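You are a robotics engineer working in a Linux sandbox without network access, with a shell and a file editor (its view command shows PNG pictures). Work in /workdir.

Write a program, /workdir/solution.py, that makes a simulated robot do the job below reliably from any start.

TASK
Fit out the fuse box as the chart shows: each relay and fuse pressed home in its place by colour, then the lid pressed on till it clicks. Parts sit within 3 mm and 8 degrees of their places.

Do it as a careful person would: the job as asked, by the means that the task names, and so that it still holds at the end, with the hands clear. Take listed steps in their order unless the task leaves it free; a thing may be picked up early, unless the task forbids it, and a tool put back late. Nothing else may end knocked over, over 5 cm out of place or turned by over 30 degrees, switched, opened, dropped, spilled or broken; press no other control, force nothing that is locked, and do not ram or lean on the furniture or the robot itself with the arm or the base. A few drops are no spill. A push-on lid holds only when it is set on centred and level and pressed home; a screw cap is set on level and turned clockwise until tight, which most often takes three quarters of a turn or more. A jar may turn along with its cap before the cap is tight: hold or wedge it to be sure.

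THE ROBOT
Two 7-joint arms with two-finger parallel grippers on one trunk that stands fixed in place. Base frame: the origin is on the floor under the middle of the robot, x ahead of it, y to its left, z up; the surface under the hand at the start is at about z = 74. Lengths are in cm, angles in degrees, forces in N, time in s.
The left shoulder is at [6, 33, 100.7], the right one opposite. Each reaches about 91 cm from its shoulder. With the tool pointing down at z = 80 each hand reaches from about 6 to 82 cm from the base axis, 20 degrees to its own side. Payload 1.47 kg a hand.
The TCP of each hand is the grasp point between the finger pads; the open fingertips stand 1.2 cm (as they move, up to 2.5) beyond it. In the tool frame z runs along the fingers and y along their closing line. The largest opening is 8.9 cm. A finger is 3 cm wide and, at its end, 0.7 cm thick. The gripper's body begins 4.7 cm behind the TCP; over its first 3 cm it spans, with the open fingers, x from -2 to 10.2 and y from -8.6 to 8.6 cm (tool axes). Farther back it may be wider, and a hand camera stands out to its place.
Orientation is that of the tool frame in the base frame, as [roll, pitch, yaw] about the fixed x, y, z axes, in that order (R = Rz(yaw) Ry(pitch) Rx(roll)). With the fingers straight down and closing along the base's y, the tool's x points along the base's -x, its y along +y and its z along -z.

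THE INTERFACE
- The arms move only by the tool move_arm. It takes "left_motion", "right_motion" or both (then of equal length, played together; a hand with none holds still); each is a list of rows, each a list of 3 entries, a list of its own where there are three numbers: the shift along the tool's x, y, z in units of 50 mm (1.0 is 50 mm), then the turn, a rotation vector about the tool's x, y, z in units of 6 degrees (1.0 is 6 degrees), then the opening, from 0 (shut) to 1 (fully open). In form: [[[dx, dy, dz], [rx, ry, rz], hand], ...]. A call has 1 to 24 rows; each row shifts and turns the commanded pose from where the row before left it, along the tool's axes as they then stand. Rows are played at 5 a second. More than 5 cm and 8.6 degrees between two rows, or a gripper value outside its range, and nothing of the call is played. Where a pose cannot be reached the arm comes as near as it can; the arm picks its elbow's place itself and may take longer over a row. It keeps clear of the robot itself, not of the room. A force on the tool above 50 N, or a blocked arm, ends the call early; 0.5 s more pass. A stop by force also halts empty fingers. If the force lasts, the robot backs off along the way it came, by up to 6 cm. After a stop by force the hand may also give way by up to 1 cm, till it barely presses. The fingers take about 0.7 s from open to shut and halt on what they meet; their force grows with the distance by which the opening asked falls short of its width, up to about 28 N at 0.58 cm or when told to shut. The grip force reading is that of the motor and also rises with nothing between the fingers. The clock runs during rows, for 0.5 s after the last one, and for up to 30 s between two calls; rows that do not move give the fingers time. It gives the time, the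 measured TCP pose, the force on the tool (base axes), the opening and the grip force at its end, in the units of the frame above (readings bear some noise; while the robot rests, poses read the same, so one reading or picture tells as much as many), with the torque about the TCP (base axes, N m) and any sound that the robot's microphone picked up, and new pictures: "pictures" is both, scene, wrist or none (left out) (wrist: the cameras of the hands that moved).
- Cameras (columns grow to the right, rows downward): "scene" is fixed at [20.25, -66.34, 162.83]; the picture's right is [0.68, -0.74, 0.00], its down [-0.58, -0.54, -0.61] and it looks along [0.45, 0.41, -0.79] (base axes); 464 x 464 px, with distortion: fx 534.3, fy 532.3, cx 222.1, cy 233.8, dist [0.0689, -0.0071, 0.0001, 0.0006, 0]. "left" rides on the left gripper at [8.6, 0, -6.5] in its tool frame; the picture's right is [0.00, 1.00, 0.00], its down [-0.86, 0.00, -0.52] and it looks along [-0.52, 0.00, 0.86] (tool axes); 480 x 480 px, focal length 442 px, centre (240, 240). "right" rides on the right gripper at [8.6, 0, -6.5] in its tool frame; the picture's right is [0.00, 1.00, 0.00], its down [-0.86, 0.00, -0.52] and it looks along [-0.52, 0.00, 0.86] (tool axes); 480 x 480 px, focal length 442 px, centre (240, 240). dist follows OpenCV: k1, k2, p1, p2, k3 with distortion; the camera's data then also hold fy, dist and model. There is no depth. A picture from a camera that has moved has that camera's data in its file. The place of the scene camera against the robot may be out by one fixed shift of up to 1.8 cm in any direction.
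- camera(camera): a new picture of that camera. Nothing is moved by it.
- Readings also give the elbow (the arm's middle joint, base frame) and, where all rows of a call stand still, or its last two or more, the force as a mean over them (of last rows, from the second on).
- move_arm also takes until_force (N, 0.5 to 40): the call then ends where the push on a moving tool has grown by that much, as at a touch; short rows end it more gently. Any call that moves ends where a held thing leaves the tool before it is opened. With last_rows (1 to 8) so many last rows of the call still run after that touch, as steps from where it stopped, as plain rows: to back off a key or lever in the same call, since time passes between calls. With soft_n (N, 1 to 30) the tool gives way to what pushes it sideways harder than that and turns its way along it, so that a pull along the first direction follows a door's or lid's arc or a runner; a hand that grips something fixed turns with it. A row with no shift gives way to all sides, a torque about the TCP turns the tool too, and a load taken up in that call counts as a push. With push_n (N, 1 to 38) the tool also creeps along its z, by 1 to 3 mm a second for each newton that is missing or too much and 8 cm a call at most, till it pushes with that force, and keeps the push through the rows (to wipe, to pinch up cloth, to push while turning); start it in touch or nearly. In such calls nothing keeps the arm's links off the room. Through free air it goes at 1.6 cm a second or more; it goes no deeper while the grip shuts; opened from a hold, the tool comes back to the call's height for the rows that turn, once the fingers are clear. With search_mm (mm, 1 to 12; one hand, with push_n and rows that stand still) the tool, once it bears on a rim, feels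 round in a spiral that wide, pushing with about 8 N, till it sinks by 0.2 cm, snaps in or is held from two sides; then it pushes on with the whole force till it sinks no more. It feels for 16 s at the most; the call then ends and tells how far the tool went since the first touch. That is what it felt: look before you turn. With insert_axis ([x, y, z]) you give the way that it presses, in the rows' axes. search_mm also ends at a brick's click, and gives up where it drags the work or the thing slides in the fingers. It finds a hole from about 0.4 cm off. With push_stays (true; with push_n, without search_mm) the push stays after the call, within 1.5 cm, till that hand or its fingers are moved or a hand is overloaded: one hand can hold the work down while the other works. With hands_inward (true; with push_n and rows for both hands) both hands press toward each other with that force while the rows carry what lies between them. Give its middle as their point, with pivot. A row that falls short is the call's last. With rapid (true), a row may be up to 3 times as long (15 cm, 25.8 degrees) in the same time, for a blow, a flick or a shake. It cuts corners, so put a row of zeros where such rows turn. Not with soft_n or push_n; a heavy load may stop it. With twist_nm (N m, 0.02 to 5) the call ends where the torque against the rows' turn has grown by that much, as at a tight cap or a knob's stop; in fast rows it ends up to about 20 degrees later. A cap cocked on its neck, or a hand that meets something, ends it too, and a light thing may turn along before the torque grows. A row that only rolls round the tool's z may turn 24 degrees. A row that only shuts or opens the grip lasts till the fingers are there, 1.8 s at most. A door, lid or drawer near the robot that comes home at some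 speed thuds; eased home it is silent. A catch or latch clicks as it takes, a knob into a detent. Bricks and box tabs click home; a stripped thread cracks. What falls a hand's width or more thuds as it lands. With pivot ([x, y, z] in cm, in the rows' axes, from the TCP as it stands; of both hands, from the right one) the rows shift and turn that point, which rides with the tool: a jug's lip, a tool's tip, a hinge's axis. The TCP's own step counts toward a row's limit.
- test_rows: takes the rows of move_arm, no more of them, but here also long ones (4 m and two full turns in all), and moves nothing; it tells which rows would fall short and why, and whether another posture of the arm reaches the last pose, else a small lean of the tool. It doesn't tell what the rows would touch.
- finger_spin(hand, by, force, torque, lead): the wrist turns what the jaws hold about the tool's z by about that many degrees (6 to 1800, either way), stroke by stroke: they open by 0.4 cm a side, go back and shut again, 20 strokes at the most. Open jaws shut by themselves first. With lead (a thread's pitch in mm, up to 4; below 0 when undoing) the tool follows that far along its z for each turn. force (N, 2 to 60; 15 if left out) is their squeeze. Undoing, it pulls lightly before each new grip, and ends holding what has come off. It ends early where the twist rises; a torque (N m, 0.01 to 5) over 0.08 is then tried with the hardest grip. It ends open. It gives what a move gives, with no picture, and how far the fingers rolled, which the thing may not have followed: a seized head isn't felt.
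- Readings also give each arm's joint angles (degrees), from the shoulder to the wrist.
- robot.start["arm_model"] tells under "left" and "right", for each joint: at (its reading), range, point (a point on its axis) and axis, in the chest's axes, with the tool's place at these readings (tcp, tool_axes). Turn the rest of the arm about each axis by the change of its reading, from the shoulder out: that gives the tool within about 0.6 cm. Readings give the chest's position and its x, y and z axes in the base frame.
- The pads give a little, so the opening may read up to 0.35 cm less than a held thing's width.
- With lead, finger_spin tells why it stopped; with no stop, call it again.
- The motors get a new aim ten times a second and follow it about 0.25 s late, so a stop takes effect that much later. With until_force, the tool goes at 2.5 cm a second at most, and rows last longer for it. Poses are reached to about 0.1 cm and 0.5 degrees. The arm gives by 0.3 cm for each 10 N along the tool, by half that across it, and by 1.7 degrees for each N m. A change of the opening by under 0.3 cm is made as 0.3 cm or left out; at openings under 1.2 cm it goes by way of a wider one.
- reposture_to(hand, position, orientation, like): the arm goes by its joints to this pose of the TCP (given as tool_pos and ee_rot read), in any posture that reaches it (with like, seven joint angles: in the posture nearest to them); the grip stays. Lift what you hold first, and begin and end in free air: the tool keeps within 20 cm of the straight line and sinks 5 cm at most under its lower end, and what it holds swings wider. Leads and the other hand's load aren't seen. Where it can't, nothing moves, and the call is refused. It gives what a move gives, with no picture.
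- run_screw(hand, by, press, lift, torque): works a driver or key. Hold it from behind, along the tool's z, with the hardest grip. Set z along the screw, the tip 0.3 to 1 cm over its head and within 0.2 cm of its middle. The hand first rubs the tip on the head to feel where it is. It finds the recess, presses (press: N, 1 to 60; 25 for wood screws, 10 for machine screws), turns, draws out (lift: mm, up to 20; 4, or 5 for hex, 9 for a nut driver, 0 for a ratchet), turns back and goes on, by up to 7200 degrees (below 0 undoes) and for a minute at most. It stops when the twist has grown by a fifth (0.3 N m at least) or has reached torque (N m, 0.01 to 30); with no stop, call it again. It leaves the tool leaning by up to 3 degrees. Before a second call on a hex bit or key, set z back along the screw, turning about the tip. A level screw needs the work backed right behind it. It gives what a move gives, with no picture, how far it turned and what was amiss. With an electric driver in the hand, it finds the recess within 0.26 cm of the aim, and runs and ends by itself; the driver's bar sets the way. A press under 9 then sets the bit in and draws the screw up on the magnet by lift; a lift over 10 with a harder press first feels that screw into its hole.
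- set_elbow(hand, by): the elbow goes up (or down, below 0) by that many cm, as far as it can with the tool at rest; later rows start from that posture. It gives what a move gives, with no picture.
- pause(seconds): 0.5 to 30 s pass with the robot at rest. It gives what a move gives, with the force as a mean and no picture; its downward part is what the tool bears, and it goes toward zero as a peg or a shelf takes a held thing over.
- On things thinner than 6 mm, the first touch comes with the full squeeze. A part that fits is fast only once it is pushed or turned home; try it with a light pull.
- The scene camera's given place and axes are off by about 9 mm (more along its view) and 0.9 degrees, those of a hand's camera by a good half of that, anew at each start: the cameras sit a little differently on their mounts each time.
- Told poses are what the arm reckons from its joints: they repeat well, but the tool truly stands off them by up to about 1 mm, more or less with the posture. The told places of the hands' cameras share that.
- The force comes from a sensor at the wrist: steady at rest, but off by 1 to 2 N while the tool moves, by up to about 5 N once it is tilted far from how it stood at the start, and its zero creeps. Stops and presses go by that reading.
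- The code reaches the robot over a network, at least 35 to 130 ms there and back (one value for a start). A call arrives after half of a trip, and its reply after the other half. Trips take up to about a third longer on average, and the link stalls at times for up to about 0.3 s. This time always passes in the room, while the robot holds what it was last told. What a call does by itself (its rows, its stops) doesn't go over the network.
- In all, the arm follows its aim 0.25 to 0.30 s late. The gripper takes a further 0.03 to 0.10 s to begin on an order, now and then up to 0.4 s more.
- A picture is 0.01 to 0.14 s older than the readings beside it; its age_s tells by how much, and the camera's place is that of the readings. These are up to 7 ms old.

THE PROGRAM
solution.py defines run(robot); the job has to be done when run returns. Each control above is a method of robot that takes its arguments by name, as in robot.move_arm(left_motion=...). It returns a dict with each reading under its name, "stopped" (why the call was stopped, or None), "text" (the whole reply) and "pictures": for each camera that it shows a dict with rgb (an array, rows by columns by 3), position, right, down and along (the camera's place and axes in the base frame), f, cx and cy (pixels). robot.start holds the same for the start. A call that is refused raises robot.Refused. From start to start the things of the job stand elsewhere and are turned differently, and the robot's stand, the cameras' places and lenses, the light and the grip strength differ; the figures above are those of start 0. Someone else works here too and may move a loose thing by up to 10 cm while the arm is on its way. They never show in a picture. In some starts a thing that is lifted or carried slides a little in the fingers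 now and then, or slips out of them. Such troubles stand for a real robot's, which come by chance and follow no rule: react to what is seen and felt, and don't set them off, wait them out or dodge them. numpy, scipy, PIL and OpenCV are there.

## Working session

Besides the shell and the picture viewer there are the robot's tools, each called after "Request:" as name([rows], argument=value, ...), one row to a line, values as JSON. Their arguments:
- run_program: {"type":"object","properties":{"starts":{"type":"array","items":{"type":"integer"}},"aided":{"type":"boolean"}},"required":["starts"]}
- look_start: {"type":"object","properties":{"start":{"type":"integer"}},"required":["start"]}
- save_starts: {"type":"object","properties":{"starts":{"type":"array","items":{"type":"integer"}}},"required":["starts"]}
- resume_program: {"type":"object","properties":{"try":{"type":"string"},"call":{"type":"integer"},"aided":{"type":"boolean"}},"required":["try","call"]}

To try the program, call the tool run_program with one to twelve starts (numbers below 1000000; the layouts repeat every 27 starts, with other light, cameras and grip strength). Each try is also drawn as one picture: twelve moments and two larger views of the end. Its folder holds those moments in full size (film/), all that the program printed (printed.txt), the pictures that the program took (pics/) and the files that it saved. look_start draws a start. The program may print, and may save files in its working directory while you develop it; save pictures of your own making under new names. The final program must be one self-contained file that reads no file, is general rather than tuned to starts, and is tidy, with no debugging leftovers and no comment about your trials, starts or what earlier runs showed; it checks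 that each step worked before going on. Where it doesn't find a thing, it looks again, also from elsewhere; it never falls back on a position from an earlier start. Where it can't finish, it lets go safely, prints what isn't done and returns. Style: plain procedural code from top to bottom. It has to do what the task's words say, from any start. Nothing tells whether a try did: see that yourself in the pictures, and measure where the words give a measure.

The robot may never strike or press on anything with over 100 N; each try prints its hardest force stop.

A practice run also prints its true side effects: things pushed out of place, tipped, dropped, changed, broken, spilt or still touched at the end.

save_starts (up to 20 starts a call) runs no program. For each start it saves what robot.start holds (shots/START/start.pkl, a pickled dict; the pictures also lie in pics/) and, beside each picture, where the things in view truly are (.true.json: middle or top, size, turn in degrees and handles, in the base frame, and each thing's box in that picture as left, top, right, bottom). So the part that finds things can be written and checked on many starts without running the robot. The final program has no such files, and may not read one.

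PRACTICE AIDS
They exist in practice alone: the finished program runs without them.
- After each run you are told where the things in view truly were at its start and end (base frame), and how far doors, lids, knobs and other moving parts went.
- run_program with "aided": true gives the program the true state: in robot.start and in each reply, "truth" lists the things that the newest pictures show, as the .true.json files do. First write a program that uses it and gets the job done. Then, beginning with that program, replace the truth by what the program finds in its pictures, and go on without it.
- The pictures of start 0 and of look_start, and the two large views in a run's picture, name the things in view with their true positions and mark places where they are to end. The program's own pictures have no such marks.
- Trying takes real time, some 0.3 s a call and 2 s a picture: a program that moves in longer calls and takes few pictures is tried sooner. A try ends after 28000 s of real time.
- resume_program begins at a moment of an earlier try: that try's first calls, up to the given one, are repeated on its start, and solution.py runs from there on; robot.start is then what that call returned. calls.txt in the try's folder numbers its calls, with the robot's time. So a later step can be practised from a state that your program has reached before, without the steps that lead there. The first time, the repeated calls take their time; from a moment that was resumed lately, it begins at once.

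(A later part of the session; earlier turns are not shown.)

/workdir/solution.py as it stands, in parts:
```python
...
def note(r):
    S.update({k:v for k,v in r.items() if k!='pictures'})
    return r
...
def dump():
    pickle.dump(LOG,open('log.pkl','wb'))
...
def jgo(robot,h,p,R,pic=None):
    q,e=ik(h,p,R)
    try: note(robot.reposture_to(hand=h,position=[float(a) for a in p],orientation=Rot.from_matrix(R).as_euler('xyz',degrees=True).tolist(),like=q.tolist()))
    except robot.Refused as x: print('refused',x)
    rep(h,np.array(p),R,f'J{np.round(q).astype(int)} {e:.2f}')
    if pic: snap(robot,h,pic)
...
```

```bash
cd /workdir; mkdir -p src; python3 - <<'E'
import pickle
for r in ('007','006'):
    for l in pickle.load(open(f'/workdir/runs/{r}_start0/log.pkl','rb')):
        for t in l['truth']:
            if not t['name'].endswith(('fuse','relay','lid')): print(t)
E
cat > src/a_head.py <<'E'
"""Fits out a fuse box as its chart shows and presses the lid on.

Lengths are in cm and angles in degrees. A pose is a 4 x 4 matrix. A part's own frame lies in the
middle of the underside of its body, with z toward its top and x as the box's x once it is fitted.
"""
from itertools import product
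from types import SimpleNamespace

import cv2
import numpy as np
from scipy.optimize import least_squares
from scipy.spatial.transform import Rotation

OTHER = {"left": "right", "right": "left"}
SIDE = {"left": 1, "right": -1}
FULL_OPENING = 8.9

# The box's frame lies in the middle of its top face, with x from the fuse rows to the relay row.
BOX_HEIGHT = 4.4
PLACES = {f"R{i + 1}": (4.2, 7.5 - 5.0 * i) for i in range(4)}
PLACES.update({f"F{i + 6}": (-0.4, 5.4 - 3.6 * i) for i in range(4)})
PLACES.update({f"F{i + 1}": (-4.4, 7.2 - 3.6 * i) for i in range(5)})
# The printed outlines of a place's slots: x, y and the half lengths along x and y.
OUTLINES = {"F": [(-0.824, 0, 0.5, 0.17), (0.824, 0, 0.5, 0.17)],
            "R": [(0.835, 0, 0.15, 0.41), (-0.8, 0, 0.41, 0.15), (0, 0.836, 0.41, 0.15), (0, -0.836, 0.41, 0.15)]}
SLOTS = np.array([(x + dx, y + dy, a, b) for name, (x, y) in PLACES.items() for dx, dy, a, b in OUTLINES[name[0]]])

# Shapes are lists of blocks, each given by two opposite corners.
BOX_SHAPE = [((-7.1, -10.9, -4.4), (7.1, 10.9, 0)), ((-8.4, -14.4, -4.4), (8.4, 14.4, -3.9))]
RACK_SHAPE = [((-4.5, -9.2, -1.7), (4.5, 9.2, 0))]
LID_SHAPE = [((-7.35, -11.15, -4.7), (7.35, 11.15, 0)), ((-0.7, -3.5, 0), (0.7, 3.5, 1.5))]


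class Setback(Exception):
    """A step did not work, so that the things have to be looked at anew."""


E
cat > src/b_geom.py <<'E'
# ---------------------------------------------------------------- geometry

def shift(x, y, z):
    pose = np.eye(4)
    pose[:3, 3] = x, y, z
    return pose


def spin(rotation_vector):
    pose = np.eye(4)
    pose[:3, :3] = cv2.Rodrigues(np.radians(np.asarray(rotation_vector, float)))[0]
    return pose


def about_x(angle):
    return spin((angle, 0, 0))


def about_y(angle):
    return spin((0, angle, 0))


def about_z(angle):
    return spin((0, 0, angle))


def nudge(six):
    """The pose of three shifts and a rotation vector."""
    return shift(*six[:3]) @ spin(six[3:])


def inverse(pose):
    return np.linalg.inv(pose)


def apply(pose, points):
    return np.asarray(points, float) @ pose[:3, :3].T + pose[:3, 3]


def turn_between(first, second):
    """The rotation vector that leads from one pose to the other, in the first one's axes."""
    return Rotation.from_matrix(first[:3, :3].T @ second[:3, :3]).as_rotvec(degrees=True)


def heading(vector):
    return np.degrees(np.arctan2(vector[1], vector[0]))


def wrap(angle):
    return (angle + 180) % 360 - 180


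def length(vector):
    return float(np.linalg.norm(vector))


def corners(block):
    return np.array(list(product(*zip(*block))), float)


def skin(block, spacing):
    """Points spread over the surface of a block."""
    low, high = np.array(block, float)
    lines = [np.linspace(a, b, int(np.ceil((b - a) / spacing)) + 1) for a, b in zip(low, high)]
    points = np.stack(np.meshgrid(*lines), -1).reshape(-1, 3)
    return points[((points == low) | (points == high)).any(1)]


def solids_of(pose, shape):
    """A shape at a pose, as clearance takes it: each block's middle pose and its half sizes."""
    return [(pose @ shift(*np.mean(block, 0)), np.ptp(block, axis=0) / 2) for block in shape]


def clearance(points, solids):
    """The least distance from the points to the solids, below zero for a point within one."""
    least = np.inf
    for pose, half in solids:
        excess = np.abs((points - pose[:3, 3]) @ pose[:3, :3]) - half
        deepest = np.maximum(np.maximum(excess[:, 0], excess[:, 1]), excess[:, 2]).min()
        if deepest < least:
            least = min(least, deepest if deepest < 0 else np.sqrt((np.maximum(excess, 0) ** 2).sum(1).min()))
    return least


E
cat > src/c_arm.py <<'E'
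# ---------------------------------------------------------------- the arms' shape and reach

POINTING_DOWN = about_x(180)


def fingertip(opening):
    """How far the fingertips stand beyond the TCP; they swing on links 5.47 cm long."""
    return np.sqrt(5.47 ** 2 - (opening / 2 - 0.9) ** 2) - 2.95


def finger_shape(opening):
    """Both fingers: pad, its backing, knuckle and outer link."""
    y, z = opening / 2, fingertip(opening)
    one = [((-1.5, y, z - 4), (1.5, y + 0.7, z)), ((-1, y, z - 4), (1, y + 1.25, z - 0.9)),
           ((-1.5, y + 0.3, z - 7), (1.5, y + 1.9, z - 3.7)), ((-0.7, y + 1.9, z - 8), (0.7, y + 4.9, z - 5.2))]
    return one + [((a[0], -b[1], a[2]), (b[0], -a[1], b[2])) for a, b in one]


# The gripper's body, the wrist, the camera, its stalk and the case at the back.
HAND_SHAPE = [((-2.9, -5.4, -8), (2.9, 5.4, -4.7)), ((-4.3, -5.6, -24), (4.3, 5.6, -8)),
              ((7.4, -1.6, -10), (11.1, 1.6, -5.7)), ((3.5, -0.8, -13), (8, 0.8, -8)),
              ((-6, -1.9, -12), (-3, 1.9, -7.7))]
HAND_SKIN = np.vstack([skin(block, 1.8) for block in HAND_SHAPE])


def finger_skin(opening, spacing=0.5):
    return np.vstack([skin(block, spacing * (1 if i % 4 < 2 else 2)) for i, block in enumerate(finger_shape(opening))])


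def chain(job, hand, angles):
    """The tool's pose and each joint's point and axis at these joint angles."""
    model = job.arm_model[hand]
    pose, points, axes = job.chest, [], []
    for point, axis, change in zip(np.array(model["point"]), np.array(model["axis"]), angles - model["at"]):
        points.append(apply(pose, point))
        axes.append(pose[:3, :3] @ axis)
        joint = spin(axis * change)
        joint[:3, 3] = point - joint[:3, :3] @ point
        pose = pose @ joint
    tool = shift(*model["tcp"])
    tool[:3, :3] = np.transpose(model["tool_axes"])
    return pose @ tool, np.array(points), np.array(axes)


def shoulder(job, hand):
    return apply(job.chest, job.arm_model[hand]["point"][0])


def spare_reach(job, hand, pose):
    """By how much the arm could still stretch with the tool at this pose."""
    span = apply(pose, (0, 0, -24.7)) - shoulder(job, hand)
    along = span @ pose[:3, 2]
    return 64.0 - np.hypot(along, np.sqrt(max(span @ span - along ** 2, 0)) - 7.6)


def tilt_of(pose):
    return np.degrees(np.arccos(np.clip(-pose[2, 2], -1, 1)))


def twist_of(job, hand, pose):
    """About the last joint's turn: zero where the camera is on the side away from the shoulder."""
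    level_x = pose[:3, 0] + pose[2, 0] / (1 - pose[2, 2]) * (pose[:3, 2] - (0, 0, 1))
    return wrap(heading(level_x) - heading(apply(pose, (0, 0, -12)) - shoulder(job, hand)))


def awkwardness(job, hand, pose):
    """A quick measure of how hard a pose is for the arm; endless where it is out of the question."""
    spare, tilt = spare_reach(job, hand, pose), tilt_of(pose)
    if spare < 0 or tilt > 66:
        return np.inf
    twist = abs(twist_of(job, hand, pose))
    return np.inf if twist > 160 else (tilt / 40) ** 2 + (twist / 130) ** 4 + twist / 500 + max(0, 1 - spare / 2)


def posture(job, hand, pose):
    """Joint angles with the elbow up that reach the pose, or None."""
    bearing = heading(apply(pose, (0, 0, -24.7)) - shoulder(job, hand))
    easy = np.array([-SIDE[hand] * bearing, 10, 0, 110, 0, 40, SIDE[hand] * twist_of(job, hand, pose)])
    stiffness = (0.004 * np.array([0.3, 0.05, 0.5, 0.05, 0.5, 0.05, 0.1])) ** 2
    angles = easy
    for step in range(45):
        reached, points, axes = chain(job, hand, angles)
        miss = np.r_[pose[:3, 3] - reached[:3, 3], reached[:3, :3] @ turn_between(reached, pose) / 2]
        slope = np.vstack([np.radians(np.cross(axes, reached[:3, 3] - points)).T, axes.T / 2])
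        damping = 0.02 * 0.5 ** step + 2e-5 + 1e-3 * min(length(miss), 3)
        change = np.linalg.solve(slope.T @ slope + np.diag(stiffness + damping),
                                 slope.T @ miss + stiffness * (easy - angles))
        if length(miss) < 0.03 and step > 11 and np.abs(change).max() < 1:
            break
        change *= min(1, 25 / np.abs(change).max())
        angles = np.clip(angles + change, [-160, -100, -120, 28, -160, -75, -166], [160, 105, 120, 149, 160, 140, 166])
    return angles if length(miss) < 0.1 else None


def arm_clearance(job, hand, angles, solids):
    """The room that the elbow, the forearm and the wrist have."""
    points = chain(job, hand, angles)[1]
    return clearance(np.vstack([np.linspace(points[3], points[5], 6), points[6]]), solids) - 8


def can_reach(job, hand, pose):
    if awkwardness(job, hand, pose) == np.inf:
        return False
    angles = posture(job, hand, pose)
    return angles is not None and arm_clearance(job, hand, angles, obstacles(job)) > 1


def fixtures(job):
    """The solids of the large things, as far as they have been found."""
    things = ((job.box, BOX_SHAPE), (job.rack, RACK_SHAPE), (job.chart, CHART_SHAPE), (job.lid, LID_SHAPE))
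    return [solid for pose, shape in things if pose is not None for solid in solids_of(pose, shape)]


def obstacles(job, but=None, table=True):
    solids = fixtures(job)
    for part in job.loose + list(job.fitted.values()):
        if part is not but:
            solids += solids_of(part.pose, part.shape)
    return solids + [(shift(0, 0, job.table - 50), np.array([300, 300, 50]))] * table


# ---------------------------------------------------------------- moving

def command(job, control, **arguments):
    """Calls one of the robot's controls and keeps its readings."""
    try:
        reply = getattr(job.robot, control)(**arguments)
    except job.robot.Refused as refusal:
        raise Setback(f"{control} was refused: {refusal}") from None
    job.readings.update(reply)
    return reply


def tool_pose(job, hand):
    pose = shift(*job.readings[hand + "_tool_pos"])
    pose[:3, :3] = Rotation.from_euler("xyz", job.readings[hand + "_ee_rot"], degrees=True).as_matrix()
    return pose


def joint_angles(job, hand):
    return np.array(job.readings[hand + "_joint angles"])


def width(job, hand):
    return job.readings[hand + "_width"]


def play(job, hand, steps, **options):
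    """Plays steps of a shift and a turn in the tool's axes, up to a stop."""
    rows = [[(np.array(move) / 5).tolist(), (np.array(turn) / 6).tolist(), job.opening[hand] / FULL_OPENING]
            for move, turn in steps]
    for first in range(0, len(rows), 24):
        reply = command(job, "move_arm", **{hand + "_motion": rows[first:first + 24]}, **options)
        if reply["stopped"]:
            break
    return reply


STAND_STILL = [((0, 0, 0), (0, 0, 0))]


def set_opening(job, hand, opening):
    if opening != job.opening[hand]:
        job.opening[hand] = float(opening)
        play(job, hand, STAND_STILL * 2)


def glide(job, hand, goal, pace=2.0, **options):
    """Moves the tool along a straight line, by pace cm a row; tells whether it went unstopped."""
    start = tool_pose(job, hand)
    way, turn = goal[:3, 3] - start[:3, 3], turn_between(start, goal)
    count = int(max(length(way) / pace, length(turn) / 6)) + 1
    steps = [(way @ (start @ spin(turn * i / count))[:3, :3] / count, turn / count) for i in range(count)]
    return not play(job, hand, steps + STAND_STILL, **options)["stopped"]


def settle(job, hand, goal):
    """Takes out what a move has left of its way."""
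    for _ in range(3):
        if length(tool_pose(job, hand)[:3, 3] - goal[:3, 3]) < 0.07:
            break
        glide(job, hand, goal, 0.5, until_force=8)
    if length(tool_pose(job, hand)[:3, 3] - goal[:3, 3]) > 0.3:
        raise Setback(f"the {hand} hand did not get to its place")


def carried_skin(job, hand):
    """Points on the hand and on what it holds, in the tool's frame."""
    points = [HAND_SKIN, finger_skin(width(job, hand), 1.0)]
    if job.held[hand]:
        points += [apply(job.held[hand].in_hand, skin(block, 1.5)) for block in job.held[hand].shape]
    return np.vstack(points)


def swing_is_clear(job, hand, first, last):
    """Whether the straight way between two postures keeps off everything."""
    points, solids = carried_skin(job, hand), obstacles(job)
    postures = np.linspace(first, last, int(np.abs(last - first).max() / 4) + 3)
    room = [clearance(apply(chain(job, hand, angles)[0], points), solids) for angles in postures]
    return (min(room) > max(0.8, min(2.5, room[0] - 0.3, room[-1] - 0.3))
            and all(arm_clearance(job, hand, angles, solids) > 0 for angles in postures[1::2]))


def swing(job, hand, angles):
    pose = chain(job, hand, angles)[0]
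    reply = command(job, "reposture_to", hand=hand, position=pose[:3, 3].tolist(), like=angles.tolist(),
                    orientation=Rotation.from_matrix(pose[:3, :3]).as_euler("xyz", degrees=True).tolist())
    if reply["stopped"]:
        raise Setback(reply["stopped"])


def travel(job, hand, goal):
    """Goes to a pose in free air, by way of higher and nearer poses where something is in between."""
    start, first, last = tool_pose(job, hand), joint_angles(job, hand), posture(job, hand, goal)
    if last is None:
        raise Setback(f"a pose is out of the {hand} hand's reach")
    for up, back in ((0, 0), (4, 0), (8, 3), (13, 10), (18, 20)):
        above = [posture(job, hand, shift(-back * (pose[0, 3] > 55), 0, up) @ pose) for pose in (start, goal) if up]
        above = [angles for angles in above if angles is not None]
        for detour in [[angles] for angles in above] + [above]:
            route = [first, *detour, last]
            if all(swing_is_clear(job, hand, a, b) for a, b in zip(route, route[1:])):
                for angles in route[1:]:
                    swing(job, hand, angles)
                return
    raise Setback(f"the {hand} hand has no clear way")


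def park(job, hand):
    """Takes a hand out of the other one's way."""
    rest = shift(40, 42 * SIDE[hand], job.table + 25) @ POINTING_DOWN
    if length(tool_pose(job, hand)[:3, 3] - rest[:3, 3]) > 2:
        travel(job, hand, rest)


E
cat > src/d_cam.py <<'E'
# ---------------------------------------------------------------- pictures

def told_camera(picture):
    pose = shift(*picture["position"])
    pose[:3, :3] = np.transpose([picture["right"], picture["down"], picture["along"]])
    return pose


def take_picture(job, hand):
    picture = command(job, "camera", camera=hand)["pictures"][hand]
    told = told_camera(picture)
    return SimpleNamespace(hand=hand, rgb=np.asarray(picture["rgb"], np.float32), told=told,
                           pose=told @ job.mount[hand], focal=picture["f"],
                           middle=np.array([picture["cx"], picture["cy"]]) - 0.5,
                           tool=tool_pose(job, hand), opening=width(job, hand))


def project(view, points):
    local = (points - view.pose[:3, 3]) @ view.pose[:3, :3]
    return local[..., :2] / np.maximum(local[..., 2:], 0.5) * view.focal + view.middle


def on_level(view, pixel, height):
    """The point at this height that a pixel shows."""
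    ray = view.pose[:3, :3] @ np.r_[(pixel - view.middle) / view.focal, 1]
    return view.pose[:3, 3] + ray * (height - view.pose[2, 3]) / min(ray[2], -0.05)


def sample(image, pixels):
    pixels = np.asarray(pixels, np.float32)
    return cv2.remap(image, pixels[..., 0], pixels[..., 1], cv2.INTER_LINEAR)


def in_picture(view, pixels, margin=2):
    return ((pixels > margin) & (pixels < np.array(view.rgb.shape[1::-1]) - 1 - margin)).all(-1)


def grid(half_x, half_y, step):
    """Points of a frame's xy plane, with x along the rows."""
    x, y = (np.arange(-round(half / step), round(half / step) + 1) * step for half in (half_x, half_y))
    return np.stack(np.meshgrid(x, y, [0], indexing="ij"), -1)[:, :, 0]


def silhouette(view, pose, shape, grow=0.0):
    mask = np.zeros(view.rgb.shape[:2], np.uint8)
    for low, high in shape:
        pixels = project(view, apply(pose, corners((np.subtract(low, grow), np.add(high, grow)))))
        cv2.fillConvexPoly(mask, cv2.convexHull(np.round(pixels * 8).astype(np.int32)), 1, shift=3)
    return mask > 0


def viewpoints(job, hand, target, distance, slants=(0, 12, 24, 36, 48)):
    """Tool poses from which the hand's camera looks at the target, the steep and easy ones first."""
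    points, solids, found = carried_skin(job, hand), obstacles(job), []
    for slant, roll in product(slants, range(0, 360, 30)):
        for side in np.radians(range(0, 360, 45) if slant else [0]):
            camera = (shift(*target) @ spin((slant * np.cos(side), slant * np.sin(side), 0)) @ about_z(roll)
                      @ POINTING_DOWN @ shift(0, 0, -distance))
            pose = camera @ inverse(job.camera_on_tool[hand])
            found.append((awkwardness(job, hand, pose) + slant / 12, pose))
    for cost, pose in sorted(found, key=lambda entry: entry[0]):
        if cost < np.inf and clearance(apply(pose, points), solids) > 2:
            yield pose


def look_from(job, hand, pose):
    park(job, OTHER[hand])
    travel(job, hand, pose)
    play(job, hand, STAND_STILL)
    return take_picture(job, hand)


def look_at(job, hands, target, distance, **choice):
    """A picture of the target by the first of these hands that can take one."""
    for hand, farther in product(hands, (0, 5, 12)):
        for pose in viewpoints(job, hand, target, distance + farther, **choice):
            if can_reach(job, hand, pose):
                return look_from(job, hand, pose)
    raise Setback("a place cannot be looked at")


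E
cat > src/f_box.py <<'E'
# ---------------------------------------------------------------- the box, which also calibrates the cameras

def outline_drawing(points, slots, blur):
    """How the slots' bright outlines look at these points of the box's top."""
    drawing = np.zeros(points.shape[:2], np.float32)
    for x, y, half_x, half_y in slots:
        off = np.maximum(np.abs(points[..., 0] - x) - half_x, np.abs(points[..., 1] - y) - half_y)
        drawing += np.exp(-0.5 * (off / blur) ** 2)
    return drawing


def best_match(image, drawing, step):
    """How well the drawing matches at best, and how far from the image's middle."""
    scores = cv2.matchTemplate(image, drawing, cv2.TM_CCOEFF_NORMED)
    row, column = np.add(np.unravel_index(scores[1:-1, 1:-1].argmax(), np.subtract(scores.shape, 2)), 1)
    fine = [np.clip((a - c) / min(2 * (a - 2 * b + c), -1e-6), -1, 1)
            for a, b, c in (scores[row - 1:row + 2, column], scores[row, column - 1:column + 2])]
    return scores[row, column], (np.add((row, column), fine) - np.subtract(scores.shape, 1) / 2) * step


def match_slots(view, box, turns):
    """The score and the pose, near the given one, at which the whole pattern of slots fits best."""
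    grey = view.rgb.mean(2)
    size = int(0.3 * view.focal / length(view.pose[:3, 3] - box[:3, 3])) * 2 + 1
    lines = np.minimum(cv2.morphologyEx(grey, cv2.MORPH_TOPHAT, np.ones((size, size))), 60)
    drawing = outline_drawing(grid(6, 9.2, 0.05), SLOTS, 0.1)
    fits = []
    for turn in turns:
        image = sample(lines, project(view, apply(box @ about_z(turn), grid(8.5, 11.7, 0.05))))
        score, (x, y) = best_match(cv2.GaussianBlur(image, (0, 0), 1.5), drawing, 0.05)
        fits.append((score, box @ about_z(turn) @ shift(x, y, 0)))
    return max(fits, key=lambda fit: fit[0])


def spot_slots(view, box, within):
    """The slots that a picture shows: their points on the box and their pixels."""
    grey, points, pixels = view.rgb.mean(2), [], []
    for x, y, a, b in SLOTS:
        patch = project(view, apply(box @ shift(x, y, 0), grid(a + 0.2 + within, b + 0.2 + within, 0.02)))
        drawing = outline_drawing(grid(a + 0.2, b + 0.2, 0.02), [(0, 0, a, b)], 0.05)
        score, (dx, dy) = best_match(sample(grey, patch), drawing, 0.02)
        if score > 0.6 and in_picture(view, patch).all():
            points.append((x, y, 0))
            pixels.append(project(view, apply(box, (x + dx, y + dy, 0))))
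    return np.reshape(points, (-1, 3)), np.reshape(pixels, (-1, 2))


def varied_viewpoints(job, hand, count):
    """Reachable views of the box that differ from each other as much as they can."""
    poses = [pose for distance in (21, 28, 34) for pose in viewpoints(job, hand, job.box[:3, 3], distance, (0, 20, 32, 44))]
    remote = np.array([length(pose[:3, 3] - job.box[:3, 3]) for pose in poses])
    traits = np.array([np.r_[pose[:3, 0], 2.5 * pose[:3, 2]] for pose in poses])
    novelty, chosen = np.full(len(poses), 9.0), []
    while len(chosen) < count and (novelty > 0).any():
        best = np.argmax(novelty / (remote + 15))
        novelty[best] = 0
        if can_reach(job, hand, poses[best]):
            chosen.append(poses[best])
            novelty = np.minimum(novelty, np.linalg.norm(traits - traits[best], axis=1))
    return sorted(chosen, key=lambda pose: twist_of(job, hand, pose))


def calibrate(job, hand):
    """Finds how the hand's camera sits on its mount, and gives the box's pose as this arm reckons it."""
    sightings = []
    for pose in varied_viewpoints(job, hand, 7):
        try:
            view = look_from(job, hand, pose)
        except Setback:
            continue
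        points, pixels = spot_slots(view, match_slots(view, job.box, (-1, 0, 1))[1], 0.36)
        if len(points) >= 12:
            sightings.append((view, points, pixels))
    if len(sightings) < 4:
        raise Setback(f"the {hand} camera does not see the box's slots")

    def misfit(values):
        box, errors = job.box @ shift(*values[6:9]) @ about_z(values[9]), []
        for view, points, pixels in sightings:
            view.pose = view.told @ nudge(values[:6])
            errors.append((project(view, apply(box, points)) - pixels).ravel())
        return np.concatenate(errors + [values[:6] * (4, 4, 2, 2, 2, 2)])

    fit = least_squares(misfit, least_squares(misfit, np.zeros(10)).x, loss="soft_l1")
    if np.median(np.abs(fit.fun)) > 1:
        raise Setback(f"the {hand} camera's pictures of the box do not agree")
    job.mount[hand] = nudge(fit.x[:6])
    return job.box @ shift(*fit.x[6:9]) @ about_z(fit.x[9])


E
cat > dev/collect.py <<'E'
import pickle,time
np.set_printoptions(precision=2,suppress=True,linewidth=160)
CHART_SHAPE=[((0,-21,-8),(31,21,0))]
def run(robot):
    s=robot.start
    job=SimpleNamespace(robot=robot,readings=dict(s),arm_model=s['arm_model'],chest=shift(*s['chest position']),table=74.0,box=None,rack=None,chart=None,lid=None,loose=[],fitted={},
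        opening={h:8.9 for h in OTHER},held={h:None for h in OTHER},mount={h:np.eye(4) for h in OTHER})
    job.camera_on_tool={h:inverse(tool_pose(job,h))@told_camera(s['pictures'][h]) for h in OTHER}
    D={'survey':[],'close':[],'calib':[]};T={}
    global take_picture
    tp=take_picture
    def tp2(job,h):
        v=tp(job,h)
        for t in job.readings['truth']: T[(t['name'],round(t['centre'][0]),round(t['centre'][1]))]=t
        return v
    take_picture=tp2
    def pack(v): return {**vars(v),'rgb':v.rgb.astype(np.uint8)}
    t0=time.time()
    for h,x,y in (('left',45,22),('left',72,22),('left',45,-3),('right',68,-5),('right',60,-28),('right',63,-55)):
        D['survey'].append(pack(look_at(job,[h],(x,y,74),44)))
    pur=[t for t in T.values() if 'purple' in t['name']][0]['centre']
    job.box=shift(pur[0]+4.2,pur[1]-32.1,78.4);true=job.box
    job.chart=job.box@shift(18,-3,-4.4)@about_z(-9)@about_y(-58)
    for h in ('right','left'):
        b=calibrate(job,h);print(h,'box err',b[:3,3]-true[:3,3],round(heading(b[:,0]),2),'mount',job.mount[h][:3,3],turn_between(np.eye(4),job.mount[h]))
        if h=='right':
            D['chart']=pack(look_from(job,h,job.box@shift(-4,0,26)@POINTING_DOWN@about_y(65)))
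            lid=[t for t in T.values() if 'lid' in t['name']][0]
            D['lid']=pack(look_at(job,[h],(*lid['centre'][:2],78.7),32))
    D['rack']=pack(look_at(job,['left'],(pur[0]-2.3,pur[1]-3.6,75.7),26))
    for t in list(T.values()):
        if t['name'].endswith('relay') or (t['name'].endswith('fuse') and t['tilt']>5):
            D['close'].append((t,pack(look_at(job,['left','right'],t['centre'],21))))
    D['truth']=list(T.values());D['mount']=job.mount;D['box']=true
    pickle.dump(D,open('data.pkl','wb'));print('real',round(time.time()-t0),'cpu',round(time.process_time()))
E
cat src/a_head.py src/b_geom.py src/c_arm.py src/d_cam.py src/f_box.py dev/collect.py > solution.py
```

```text
{'name': 'fuse chart', 'centre': [91.4, -24.8, 87.3], 'size': [42.0, 19.3, 26.5], 'yaw': -99.0, 'tilt': 0, 'foot_top_z': [74.0, 100.5]}
{'name': 'fuse chart', 'centre': [91.4, -24.8, 87.3], 'size': [42.0, 19.3, 26.5], 'yaw': -99.0, 'tilt': 0, 'foot_top_z': [74.0, 100.5]}
{'name': 'fuse chart', 'centre': [91.4, -24.8, 87.3], 'size': [42.0, 19.3, 26.5], 'yaw': -99.0, 'tilt': 0, 'foot_top_z': [74.0, 100.5]}
{'name': 'fuse chart', 'centre': [91.4, -24.8, 87.3], 'size': [42.0, 19.3, 26.5], 'yaw': -99.0, 'tilt': 0, 'foot_top_z': [74.0, 100.5]}
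{'name': 'fuse chart', 'centre': [91.4, -24.8, 87.3], 'size': [42.0, 19.3, 26.5], 'yaw': -99.0, 'tilt': 0, 'foot_top_z': [74.0, 100.5]}
{'name': 'fuse chart', 'centre': [91.4, -24.8, 87.3], 'size': [42.0, 19.3, 26.5], 'yaw': -99.0, 'tilt': 0, 'foot_top_z': [74.0, 100.5]}
{'name': 'fuse chart', 'centre': [91.4, -24.8, 87.3], 'size': [42.0, 19.3, 26.5], 'yaw': -99.0, 'tilt': 0, 'foot_top_z': [74.0, 100.5]}
{'name': 'fuse chart', 'centre': [91.4, -24.8, 87.3], 'size': [42.0, 19.3, 26.5], 'yaw': -99.0, 'tilt': 0, 'foot_top_z': [74.0, 100.5]}
{'name': 'fuse chart', 'centre': [91.4, -24.8, 87.3], 'size': [42.0, 19.3, 26.5], 'yaw': -99.0, 'tilt': 0, 'foot_top_z': [74.0, 100.5]}
{'name': 'fuse chart', 'centre': [91.4, -24.8, 87.3], 'size': [42.0, 19.3, 26.5], 'yaw': -99.0, 'tilt': 0, 'foot_top_z': [74.0, 100.5]}
{'name': 'fuse chart', 'centre': [91.4, -24.8, 87.3], 'size': [42.0, 19.3, 26.5], 'yaw': -99.0, 'tilt': 0, 'foot_top_z': [74.0, 100.5]}
{'name': 'fuse chart', 'centre': [91.4, -24.8, 87.3], 'size': [42.0, 19.3, 26.5], 'yaw': -99.0, 'tilt': 0, 'foot_top_z': [74.0, 100.5]}
{'name': 'fuse chart', 'centre': [91.4, -24.8, 87.3], 'size': [42.0, 19.3, 26.5], 'yaw': -99.0, 'tilt': 0, 'foot_top_z': [74.0, 100.5]}
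{'name': 'fuse chart', 'centre': [91.4, -24.8, 87.3], 'size': [42.0, 19.3, 26.5], 'yaw': -99.0, 'tilt': 0, 'foot_top_z': [74.0, 100.5]}
{'name': 'fuse chart', 'centre': [91.4, -24.8, 87.3], 'size': [42.0, 19.3, 26.5], 'yaw': -99.0, 'tilt': 0, 'foot_top_z': [74.0, 100.5]}
{'name': 'fuse chart', 'centre': [91.4, -24.8, 87.3], 'size': [42.0, 19.3, 26.5], 'yaw': -99.0, 'tilt': 0, 'foot_top_z': [74.0, 100.5]}
{'name': 'fuse chart', 'centre': [91.4, -24.8, 87.3], 'size': [42.0, 19.3, 26.5], 'yaw': -99.0, 'tilt': 0, 'foot_top_z': [74.0, 100.5]}
{'name': 'fuse chart', 'centre': [91.4, -24.8, 87.3], 'size': [42.0, 19.3, 26.5], 'yaw': -99.0, 'tilt': 0, 'foot_top_z': [74.0, 100.5]}
{'name': 'fuse chart', 'centre': [91.4, -24.8, 87.3], 'size': [42.0, 19.3, 26.5], 'yaw': -99.0, 'tilt': 0, 'foot_top_z': [74.0, 100.5]}
{'name': 'fuse chart', 'centre': [91.4, -24.8, 87.3], 'size': [42.0, 19.3, 26.5], 'yaw': -99.0, 'tilt': 0, 'foot_top_z': [74.0, 100.5]}
{'name': 'fuse chart', 'centre': [91.4, -24.8, 87.3], 'size': [42.0, 19.3, 26.5], 'yaw': -99.0, 'tilt': 0, 'foot_top_z': [74.0, 100.5]}
{'name': 'fuse chart', 'centre': [91.4, -24.8, 87.3], 'size': [42.0, 19.3, 26.5], 'yaw': -99.0, 'tilt': 0, 'foot_top_z': [74.0, 100.5]}
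{'name': 'fuse chart', 'centre': [91.4, -24.8, 87.3], 'size': [42.0, 19.3, 26.5], 'yaw': -99.0, 'tilt': 0, 'foot_top_z': [74.0, 100.5]}
{'name': 'fuse chart', 'centre': [91.4, -24.8, 87.3], 'size': [42.0, 19.3, 26.5], 'yaw': -99.0, 'tilt': 0, 'foot_top_z': [74.0, 100.5]}
{'name': 'fuse chart', 'centre': [91.4, -24.8, 87.3], 'size': [42.0, 19.3, 26.5], 'yaw': -99.0, 'tilt': 0, 'foot_top_z': [74.0, 100.5]}
```

Request:
run_program(starts=[5], aided=true)

```text
start 5: the program ran to its end; ended at 120 s after 101 calls; force stops 0; side effects: none; picture: runs/008_start5/film.png
truly, at the start (base frame, cm): green fuse middle [59.2, 3.5, 76.1], turned 90.0 degrees; blue fuse middle [63.8, -0.1, 76.1], turned 90.0 degrees; yellow fuse middle [59.2, 10.7, 76.1], turned 90.0 degrees; red fuse middle [69.6, 1.4, 74.4], turned -74.0 degrees; orange fuse middle [58.9, -12.5, 74.8], turned 170.0 degrees; orange fuse middle [63.8, 10.7, 76.1], turned 90.0 degrees; green fuse middle [50.3, -12.8, 74.4], turned -73.0 degrees; blue fuse middle [53.4, -20.3, 74.4], turned 130.0 degrees; yellow fuse middle [42.2, 4.0, 74.4], turned 166.0 degrees; black relay middle [76.5, -0.8, 75.4], turned -26.0 degrees; grey relay middle [70.8, 10.3, 75.4], turned 57.0 degrees; white relay middle [76.2, -7.3, 75.4], turned 119.0 degrees; brown relay middle [81.7, 8.9, 75.4], turned 51.0 degrees; fuse box lid middle [78.7, -54.0, 77.1], turned -114.0 degrees; purple fuse middle [63.8, 7.1, 76.1], turned 90.0 degrees
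truly, at the end (base frame, cm): yellow fuse middle [59.2, 10.7, 76.1], turned 90.0 degrees; orange fuse middle [63.8, 10.7, 76.1], turned 90.0 degrees; yellow fuse middle [42.2, 4.0, 74.4], turned 166.0 degrees; black relay middle [76.5, -0.8, 75.4], turned -26.0 degrees; grey relay middle [70.8, 10.3, 75.4], turned 57.0 degrees; white relay middle [76.2, -7.3, 75.4], turned 119.0 degrees; brown relay middle [81.7, 8.9, 75.4], turned 51.0 degrees; fuse box lid middle [78.7, -54.0, 77.1], turned -114.0 degrees; fuse chart middle [93.6, -18.0, 87.3], turned -90.0 degrees; thermostat box middle [103.0, 37.0, 77.5], turned -93.0 degrees
right box err [ 0.03 -0.06  0.03] 0.01 mount [-0.06  0.76 -0.26] [ 0.14 -0.36  0.41]
left box err [ 0.03 -0.03  0.02] -0.04 mount [-0.63  0.13  0.43] [-0.25 -0.2   0.12]
real 78 cpu 4
```

```bash
cd /workdir; python3 - <<'E'
s=open('dev/collect.py').read()
s=s.replace("            lid=[t","            c=[t for t in T.values() if 'chart' in t['name']]\n            if c: job.chart=shift(*c[0]['centre'][:2],74)@about_z(c[0]['yaw']+90)@shift(-9.6,0,0)@about_y(-62)\n            lid=[t")
open('dev/collect.py','w').write(s)
E
cat src/a_head.py src/b_geom.py src/c_arm.py src/d_cam.py src/f_box.py dev/collect.py > solution.py
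```

```text
(no output)
```

Request:
run_program(starts=[2,12,14,16,21,17,7,25], aided=true)

```text
start 2: the program ran to its end; ended at 114 s after 100 calls; force stops 0; side effects: none; picture: runs/009_start2/film.png
truly, at the start (base frame, cm): green fuse middle [54.2, 8.5, 76.1], turned 90.0 degrees; blue fuse middle [58.8, 4.9, 76.1], turned 90.0 degrees; yellow fuse middle [56.8, 20.8, 74.4], turned 93.0 degrees; red fuse middle [58.8, 8.5, 76.1], turned 90.0 degrees; orange fuse middle [43.3, -16.1, 74.4], turned -118.0 degrees; orange fuse middle [75.1, 8.5, 74.4], turned -126.0 degrees; green fuse middle [54.2, 4.9, 76.1], turned 90.0 degrees; blue fuse middle [57.6, -5.0, 74.6], turned 100.0 degrees; yellow fuse middle [54.2, 12.1, 76.1], turned 90.0 degrees; black relay middle [68.3, 4.5, 75.4], turned -45.0 degrees; grey relay middle [81.7, 19.8, 75.4], turned -78.0 degrees; white relay middle [72.5, -0.9, 75.4], turned -1.0 degrees; brown relay middle [72.8, 15.8, 75.4], turned 100.0 degrees; fuse box lid middle [68.5, -47.9, 77.1], turned 163.0 degrees; purple fuse middle [58.8, 12.1, 76.1], turned 90.0 degrees
truly, at the end (base frame, cm): green fuse middle [54.2, 8.5, 76.1], turned 90.0 degrees; blue fuse middle [58.8, 4.9, 76.1], turned 90.0 degrees; yellow fuse middle [56.8, 20.8, 74.4], turned 93.0 degrees; red fuse middle [58.8, 8.5, 76.1], turned 90.0 degrees; orange fuse middle [43.3, -16.1, 74.4], turned -118.0 degrees; orange fuse middle [75.1, 8.5, 74.4], turned -126.0 degrees; green fuse middle [54.2, 4.9, 76.1], turned 90.0 degrees; blue fuse middle [57.6, -5.0, 74.6], turned 100.0 degrees; yellow fuse middle [54.2, 12.1, 76.1], turned 90.0 degrees; black relay middle [68.3, 4.5, 75.4], turned -45.0 degrees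; grey relay middle [81.7, 19.8, 75.4], turned -78.0 degrees; brown relay middle [72.8, 15.8, 75.4], turned 100.0 degrees; fuse box lid middle [68.5, -47.9, 77.1], turned 163.0 degrees; purple fuse middle [58.8, 12.1, 76.1], turned 90.0 degrees; fuse chart middle [92.7, -8.9, 87.3], turned -97.0 degrees
right box err [0.   0.04 0.07] 0.18 mount [ 0.04 -0.34 -0.38] [-0.49 -0.61 -0.63]
left box err [-0.04 -0.04 -0.09] 0.06 mount [-0.21  0.23  1.69] [-0.04 -0.26 -0.28]
real 77 cpu 4

start 12: the program ran to its end; ended at 135 s after 112 calls; force stops 0; side effects: none; picture: runs/009_start12/film.png
truly, at the start (base frame, cm): green fuse middle [41.9, -3.1, 74.4], turned 179.0 degrees; blue fuse middle [70.5, 5.1, 74.4], turned 22.0 degrees; yellow fuse middle [42.5, 6.3, 74.4], turned 137.0 degrees; red fuse middle [63.8, 8.5, 76.1], turned 90.0 degrees; orange fuse middle [50.6, -13.1, 74.4], turned 77.0 degrees; orange fuse middle [69.4, 16.3, 74.4], turned 171.0 degrees; green fuse middle [59.2, 4.9, 76.1], turned 90.0 degrees; blue fuse middle [71.3, -5.0, 74.8], turned 103.0 degrees; yellow fuse middle [56.1, -4.4, 74.4], turned 61.0 degrees; black relay middle [77.2, 4.5, 75.4], turned -163.0 degrees; grey relay middle [80.7, 19.9, 75.4], turned -63.0 degrees; white relay middle [81.4, -13.1, 75.4], turned -52.0 degrees; brown relay middle [80.0, 11.3, 75.4], turned -107.0 degrees; fuse box lid middle [62.7, -53.0, 77.1], turned 21.0 degrees; purple fuse middle [63.8, 12.1, 76.1], turned 90.0 degrees
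truly, at the end (base frame, cm): green fuse middle [41.9, -3.1, 74.4], turned 179.0 degrees; blue fuse middle [70.5, 5.1, 74.4], turned 22.0 degrees; yellow fuse middle [42.5, 6.3, 74.4], turned 137.0 degrees; red fuse middle [63.8, 8.5, 76.1], turned 90.0 degrees; orange fuse middle [50.6, -13.1, 74.4], turned 77.0 degrees; orange fuse middle [69.4, 16.3, 74.4], turned 171.0 degrees; green fuse middle [59.2, 4.9, 76.1], turned 90.0 degrees; yellow fuse middle [56.1, -4.4, 74.4], turned 61.0 degrees; black relay middle [77.2, 4.5, 75.4], turned -163.0 degrees; grey relay middle [80.7, 19.9, 75.4], turned -63.0 degrees; white relay middle [81.4, -13.1, 75.4], turned -52.0 degrees; brown relay middle [80.0, 11.3, 75.4], turned -107.0 degrees; fuse box lid middle [62.7, -53.0, 77.1], turned 21.0 degrees; purple fuse middle [63.8, 12.1, 76.1], turned 90.0 degrees; fuse chart middle [100.7, -16.9, 87.3], turned -92.0 degrees
right box err [ 0.05 -0.01  0.04] 0.25 mount [0.73 0.35 0.28] [-0.34  0.05 -0.06]
left box err [0.04 0.04 0.05] 0.14 mount [0.01 0.42 0.56] [-0.06 -0.03 -0.07]
real 91 cpu 4

start 14: the program ran to its end; ended at 156 s after 111 calls; force stops 0; side effects: none; picture: runs/009_start14/film.png
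truly, at the start (base frame, cm): green fuse middle [42.1, 11.1, 74.4], turned 127.0 degrees; blue fuse middle [58.8, 9.9, 76.1], turned 90.0 degrees; yellow fuse middle [40.7, 15.7, 74.4], turned -92.0 degrees; red fuse middle [58.8, 13.5, 76.1], turned 90.0 degrees; orange fuse middle [54.2, 6.3, 76.1], turned 90.0 degrees; orange fuse middle [56.8, 25.3, 74.6], turned 90.0 degrees; green fuse middle [47.0, -0.9, 74.4], turned -87.0 degrees; blue fuse middle [57.9, 1.7, 74.4], turned -99.0 degrees; yellow fuse middle [41.4, 4.7, 74.4], turned 22.0 degrees; black relay middle [71.5, 11.0, 75.4], turned 144.0 degrees; grey relay middle [53.5, 32.7, 75.4], turned 48.0 degrees; white relay middle [66.5, 4.6, 75.4], turned -180.0 degrees; brown relay middle [73.5, 21.3, 75.4], turned -143.0 degrees; fuse box lid middle [57.1, -42.4, 77.1], turned 159.0 degrees; purple fuse middle [58.8, 17.1, 76.1], turned 90.0 degrees
truly, at the end (base frame, cm): green fuse middle [42.1, 11.1, 74.4], turned 127.0 degrees; yellow fuse middle [40.7, 15.7, 74.4], turned -92.0 degrees; black relay middle [71.5, 11.0, 75.4], turned 144.0 degrees; white relay middle [66.5, 4.6, 75.4], turned -180.0 degrees; brown relay middle [73.5, 21.3, 75.4], turned -143.0 degrees; fuse box lid middle [57.1, -42.4, 77.1], turned 159.0 degrees; fuse chart middle [89.9, -9.9, 87.3], turned -80.0 degrees; thermostat box middle [98.0, 47.0, 77.5], turned -93.0 degrees
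right box err [ 0.02 -0.01  0.06] -0.01 mount [-0.24  0.22 -0.64] [-0.39 -0.38 -0.18]
left box err [-0.07 -0.01  0.02] 0.33 mount [-0.18  0.05 -0.09] [-0.28 -0.21 -0.44]
real 99 cpu 5

start 16: the program crashed; ended at 53 s after 44 calls; force stops 0; side effects: none; picture: runs/009_start16/film.png
truly, at the start (base frame, cm): green fuse middle [43.9, 0.4, 74.4], turned -103.0 degrees; blue fuse middle [58.8, -0.1, 76.1], turned 90.0 degrees; yellow fuse middle [50.6, 16.3, 74.4], turned 7.0 degrees; red fuse middle [58.8, 3.5, 76.1], turned 90.0 degrees; orange fuse middle [39.3, -10.6, 74.4], turned 94.0 degrees; orange fuse middle [58.8, 10.7, 76.1], turned 90.0 degrees; green fuse middle [54.2, -0.1, 76.1], turned 90.0 degrees; blue fuse middle [60.2, -10.5, 74.9], turned 90.0 degrees; yellow fuse middle [35.0, -3.9, 74.4], turned 10.0 degrees; black relay middle [76.2, -3.7, 75.9], turned 116.0 degrees; grey relay middle [61.5, 17.9, 75.4], turned 6.0 degrees; white relay middle [67.9, -7.2, 75.9], turned 96.0 degrees; brown relay middle [65.2, 0.9, 75.9], turned 112.0 degrees; fuse box lid middle [60.2, -63.4, 77.1], turned -98.0 degrees; purple fuse middle [58.8, 7.1, 76.1], turned 90.0 degrees
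truly, at the end (base frame, cm): green fuse middle [43.9, 0.4, 74.4], turned -103.0 degrees; blue fuse middle [58.8, -0.1, 76.1], turned 90.0 degrees; yellow fuse middle [50.6, 16.3, 74.4], turned 7.0 degrees; red fuse middle [58.8, 3.5, 76.1], turned 90.0 degrees; orange fuse middle [39.3, -10.6, 74.4], turned 94.0 degrees; orange fuse middle [58.8, 10.7, 76.1], turned 90.0 degrees; green fuse middle [54.2, -0.1, 76.1], turned 90.0 degrees; blue fuse middle [60.2, -10.5, 74.9], turned 90.0 degrees; yellow fuse middle [35.0, -3.9, 74.4], turned 10.0 degrees; black relay middle [76.2, -3.7, 75.9], turned 116.0 degrees; grey relay middle [61.5, 17.9, 75.4], turned 6.0 degrees; white relay middle [67.9, -7.2, 75.9], turned 96.0 degrees; brown relay middle [65.2, 0.9, 75.9], turned 112.0 degrees; fuse box lid middle [60.2, -63.4, 77.1], turned -98.0 degrees; purple fuse middle [58.8, 7.1, 76.1], turned 90.0 degrees; fuse chart middle [92.1, -14.9, 87.3], turned -90.0 degrees
right box err [-0.04  0.03  0.05] 0.13 mount [-0.18 -0.34  0.57] [ 0.25 -0.22 -0.41]
Traceback (most recent call last):
  File "solution.py", line 554, in run
    D['chart']=pack(look_from(job,h,job.box@shift(-4,0,26)@POINTING_DOWN@about_y(65)))
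                    ~~~~~~~~~^^^^^^^^^^^^^^^^^^^^^^^^^^^^^^^^^^^^^^^^^^^^^^^^^^^^^^^^
  File "solution.py", line 424, in look_from
    travel(job, hand, pose)
    ~~~~~~^^^^^^^^^^^^^^^^^
  File "solution.py", line 337, in travel
    raise Setback(f"a pose is out of the {hand} hand's reach")
<run_path>.Setback: a pose is out of the right hand's reach

start 21: the program ran to its end; ended at 129 s after 111 calls; force stops 0; side effects: none; picture: runs/009_start21/film.png
truly, at the start (base frame, cm): green fuse middle [45.0, 1.5, 74.4], turned 173.0 degrees; blue fuse middle [68.0, -1.1, 74.4], turned -2.0 degrees; yellow fuse middle [40.3, 0.7, 74.4], turned -93.0 degrees; red fuse middle [63.8, 3.5, 76.1], turned 90.0 degrees; orange fuse middle [52.6, -12.7, 74.4], turned -138.0 degrees; orange fuse middle [62.1, 15.3, 74.4], turned -69.0 degrees; green fuse middle [55.3, -0.7, 74.4], turned 1.0 degrees; blue fuse middle [61.2, -9.0, 74.4], turned -105.0 degrees; yellow fuse middle [47.7, 12.3, 74.4], turned 34.0 degrees; black relay middle [72.3, -2.3, 75.4], turned -100.0 degrees; grey relay middle [85.0, 3.8, 75.4], turned -48.0 degrees; white relay middle [80.2, -10.0, 75.4], turned 73.0 degrees; brown relay middle [78.1, 10.3, 75.4], turned 61.0 degrees; fuse box lid middle [58.9, -61.5, 77.1], turned 106.0 degrees; purple fuse middle [63.8, 7.1, 76.1], turned 90.0 degrees
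truly, at the end (base frame, cm): blue fuse middle [68.0, -1.1, 74.4], turned -2.0 degrees; black relay middle [72.3, -2.3, 75.4], turned -100.0 degrees; grey relay middle [85.0, 3.8, 75.4], turned -48.0 degrees; white relay middle [80.2, -10.0, 75.4], turned 73.0 degrees; brown relay middle [78.1, 10.3, 75.4], turned 61.0 degrees; fuse box lid middle [58.9, -61.5, 77.1], turned 106.0 degrees; thermostat box middle [103.0, 37.0, 77.5], turned -93.0 degrees
right box err [ 0.03 -0.01  0.03] 0.17 mount [-0.02 -0.23 -0.  ] [0.14 0.09 0.4 ]
left box err [0.07 0.05 0.06] 0.03 mount [-0.12  0.36  0.21] [-0.68 -0.16 -0.23]
real 90 cpu 5

start 17: the program ran to its end; ended at 138 s after 104 calls; force stops 0; side effects: none; picture: runs/009_start17/film.png
truly, at the start (base frame, cm): green fuse middle [40.5, 8.0, 74.4], turned 178.0 degrees; blue fuse middle [63.8, 9.9, 76.1], turned 90.0 degrees; yellow fuse middle [53.0, 20.4, 74.4], turned -41.0 degrees; red fuse middle [63.8, 13.5, 76.1], turned 90.0 degrees; orange fuse middle [53.6, -2.8, 74.4], turned 132.0 degrees; orange fuse middle [61.4, 24.7, 74.4], turned 95.0 degrees; green fuse middle [42.0, 2.4, 74.4], turned -161.0 degrees; blue fuse middle [63.8, 6.3, 76.1], turned 90.0 degrees; yellow fuse middle [50.8, 29.0, 74.4], turned -25.0 degrees; black relay middle [73.8, 6.8, 75.4], turned 37.0 degrees; grey relay middle [87.8, 11.9, 75.4], turned -2.0 degrees; white relay middle [72.0, 0.2, 75.5], turned 83.0 degrees; brown relay middle [69.8, 20.0, 75.9], turned 106.0 degrees; fuse box lid middle [60.8, -45.5, 77.1], turned -69.0 degrees; purple fuse middle [63.8, 17.1, 76.1], turned 90.0 degrees
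truly, at the end (base frame, cm): blue fuse middle [63.8, 9.9, 76.1], turned 90.0 degrees; red fuse middle [63.8, 13.5, 76.1], turned 90.0 degrees; orange fuse middle [53.6, -2.8, 74.4], turned 132.0 degrees; orange fuse middle [61.4, 24.7, 74.4], turned 95.0 degrees; blue fuse middle [63.8, 6.3, 76.1], turned 90.0 degrees; black relay middle [73.8, 6.8, 75.4], turned 37.0 degrees; grey relay middle [87.8, 11.9, 75.4], turned -2.0 degrees; white relay middle [72.0, 0.2, 75.5], turned 83.0 degrees; brown relay middle [69.8, 20.0, 75.9], turned 106.0 degrees; fuse box lid middle [60.8, -45.5, 77.1], turned -69.0 degrees; purple fuse middle [63.8, 17.1, 76.1], turned 90.0 degrees
right box err [ 0.01 -0.07 -0.01] -0.31 mount [ 0.03 -0.12  0.4 ] [-0.06 -0.08  0.39]
left box err [0.05 0.02 0.07] -0.2 mount [ 0.05  0.01 -0.74] [-0.59  0.22 -0.17]
real 92 cpu 5

start 7: the program ran to its end; ended at 127 s after 104 calls; force stops 0; side effects: none; picture: runs/009_start7/film.png
truly, at the start (base frame, cm): green fuse middle [44.2, 3.2, 74.4], turned 117.0 degrees; blue fuse middle [58.8, 14.9, 76.1], turned 90.0 degrees; yellow fuse middle [54.2, 25.7, 76.1], turned 90.0 degrees; red fuse middle [68.5, 16.3, 74.4], turned 16.0 degrees; orange fuse middle [48.8, -6.3, 74.4], turned -176.0 degrees; orange fuse middle [66.7, 28.7, 74.4], turned 142.0 degrees; green fuse middle [50.9, 0.3, 74.4], turned -40.0 degrees; blue fuse middle [61.2, 4.1, 75.0], turned 28.0 degrees; yellow fuse middle [54.2, 22.1, 76.1], turned 90.0 degrees; black relay middle [80.0, 4.5, 75.4], turned 56.0 degrees; grey relay middle [68.3, 22.9, 75.9], turned 83.0 degrees; white relay middle [81.4, -3.0, 75.4], turned -5.0 degrees; brown relay middle [73.0, 9.7, 75.4], turned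 158.0 degrees; fuse box lid middle [58.1, -41.6, 77.1], turned -166.0 degrees; purple fuse middle [58.8, 22.1, 76.1], turned 90.0 degrees
truly, at the end (base frame, cm): red fuse middle [68.5, 16.3, 74.4], turned 16.0 degrees; blue fuse middle [61.2, 4.1, 75.0], turned 28.0 degrees; black relay middle [80.0, 4.5, 75.4], turned 56.0 degrees; grey relay middle [68.3, 22.9, 75.9], turned 83.0 degrees; white relay middle [81.4, -3.0, 75.4], turned -5.0 degrees; brown relay middle [73.0, 9.7, 75.4], turned 158.0 degrees; fuse box lid middle [58.1, -41.6, 77.1], turned -166.0 degrees; fuse chart middle [96.1, -13.5, 87.3], turned -89.0 degrees
right box err [0.02 0.06 0.05] -0.06 mount [-0.28  0.08 -1.27] [-0.56 -0.03  0.47]
left box err [0.01 0.01 0.05] -0.31 mount [ 0.36  0.22 -0.8 ] [-0.36 -0.43  0.72]
real 86 cpu 4

start 25: the program ran to its end; ended at 126 s after 108 calls; force stops 0; side effects: none; picture: runs/009_start25/film.png
truly, at the start (base frame, cm): green fuse middle [64.2, 3.5, 76.1], turned 90.0 degrees; blue fuse middle [68.8, -0.1, 76.1], turned 90.0 degrees; yellow fuse middle [64.2, 10.7, 76.1], turned 90.0 degrees; red fuse middle [68.8, 3.5, 76.1], turned 90.0 degrees; orange fuse middle [57.5, -19.6, 74.4], turned -145.0 degrees; orange fuse middle [68.8, 10.7, 76.1], turned 90.0 degrees; green fuse middle [52.1, -9.9, 74.4], turned -101.0 degrees; blue fuse middle [68.8, -10.2, 74.8], turned 99.0 degrees; yellow fuse middle [62.3, -10.2, 74.4], turned 14.0 degrees; black relay middle [79.7, -1.7, 75.4], turned -132.0 degrees; grey relay middle [75.4, 15.6, 75.4], turned 128.0 degrees; white relay middle [85.8, -13.8, 75.4], turned -23.0 degrees; brown relay middle [86.1, 2.4, 75.4], turned 74.0 degrees; fuse box lid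 middle [75.6, -63.8, 77.1], turned -128.0 degrees
truly, at the end (base frame, cm): green fuse middle [64.2, 3.5, 76.1], turned 90.0 degrees; blue fuse middle [68.8, -0.1, 76.1], turned 90.0 degrees; yellow fuse middle [64.2, 10.7, 76.1], turned 90.0 degrees; red fuse middle [68.8, 3.5, 76.1], turned 90.0 degrees; orange fuse middle [68.8, 10.7, 76.1], turned 90.0 degrees; black relay middle [79.7, -1.7, 75.4], turned -132.0 degrees; grey relay middle [75.4, 15.6, 75.4], turned 128.0 degrees; brown relay middle [86.1, 2.4, 75.4], turned 74.0 degrees; fuse box lid middle [75.6, -63.8, 77.1], turned -128.0 degrees; purple fuse middle [68.8, 7.1, 76.1], turned 90.0 degrees; fuse chart middle [102.9, -20.0, 87.3], turned -84.0 degrees
right box err [ 0.01 -0.06  0.06] -0.24 mount [ 0.    0.48 -0.66] [-0.4   0.34  0.37]
left box err [0.02 0.07 0.  ] 0.0 mount [ 0.01 -0.19 -0.68] [ 0.01 -0.28 -0.69]
real 84 cpu 5
```

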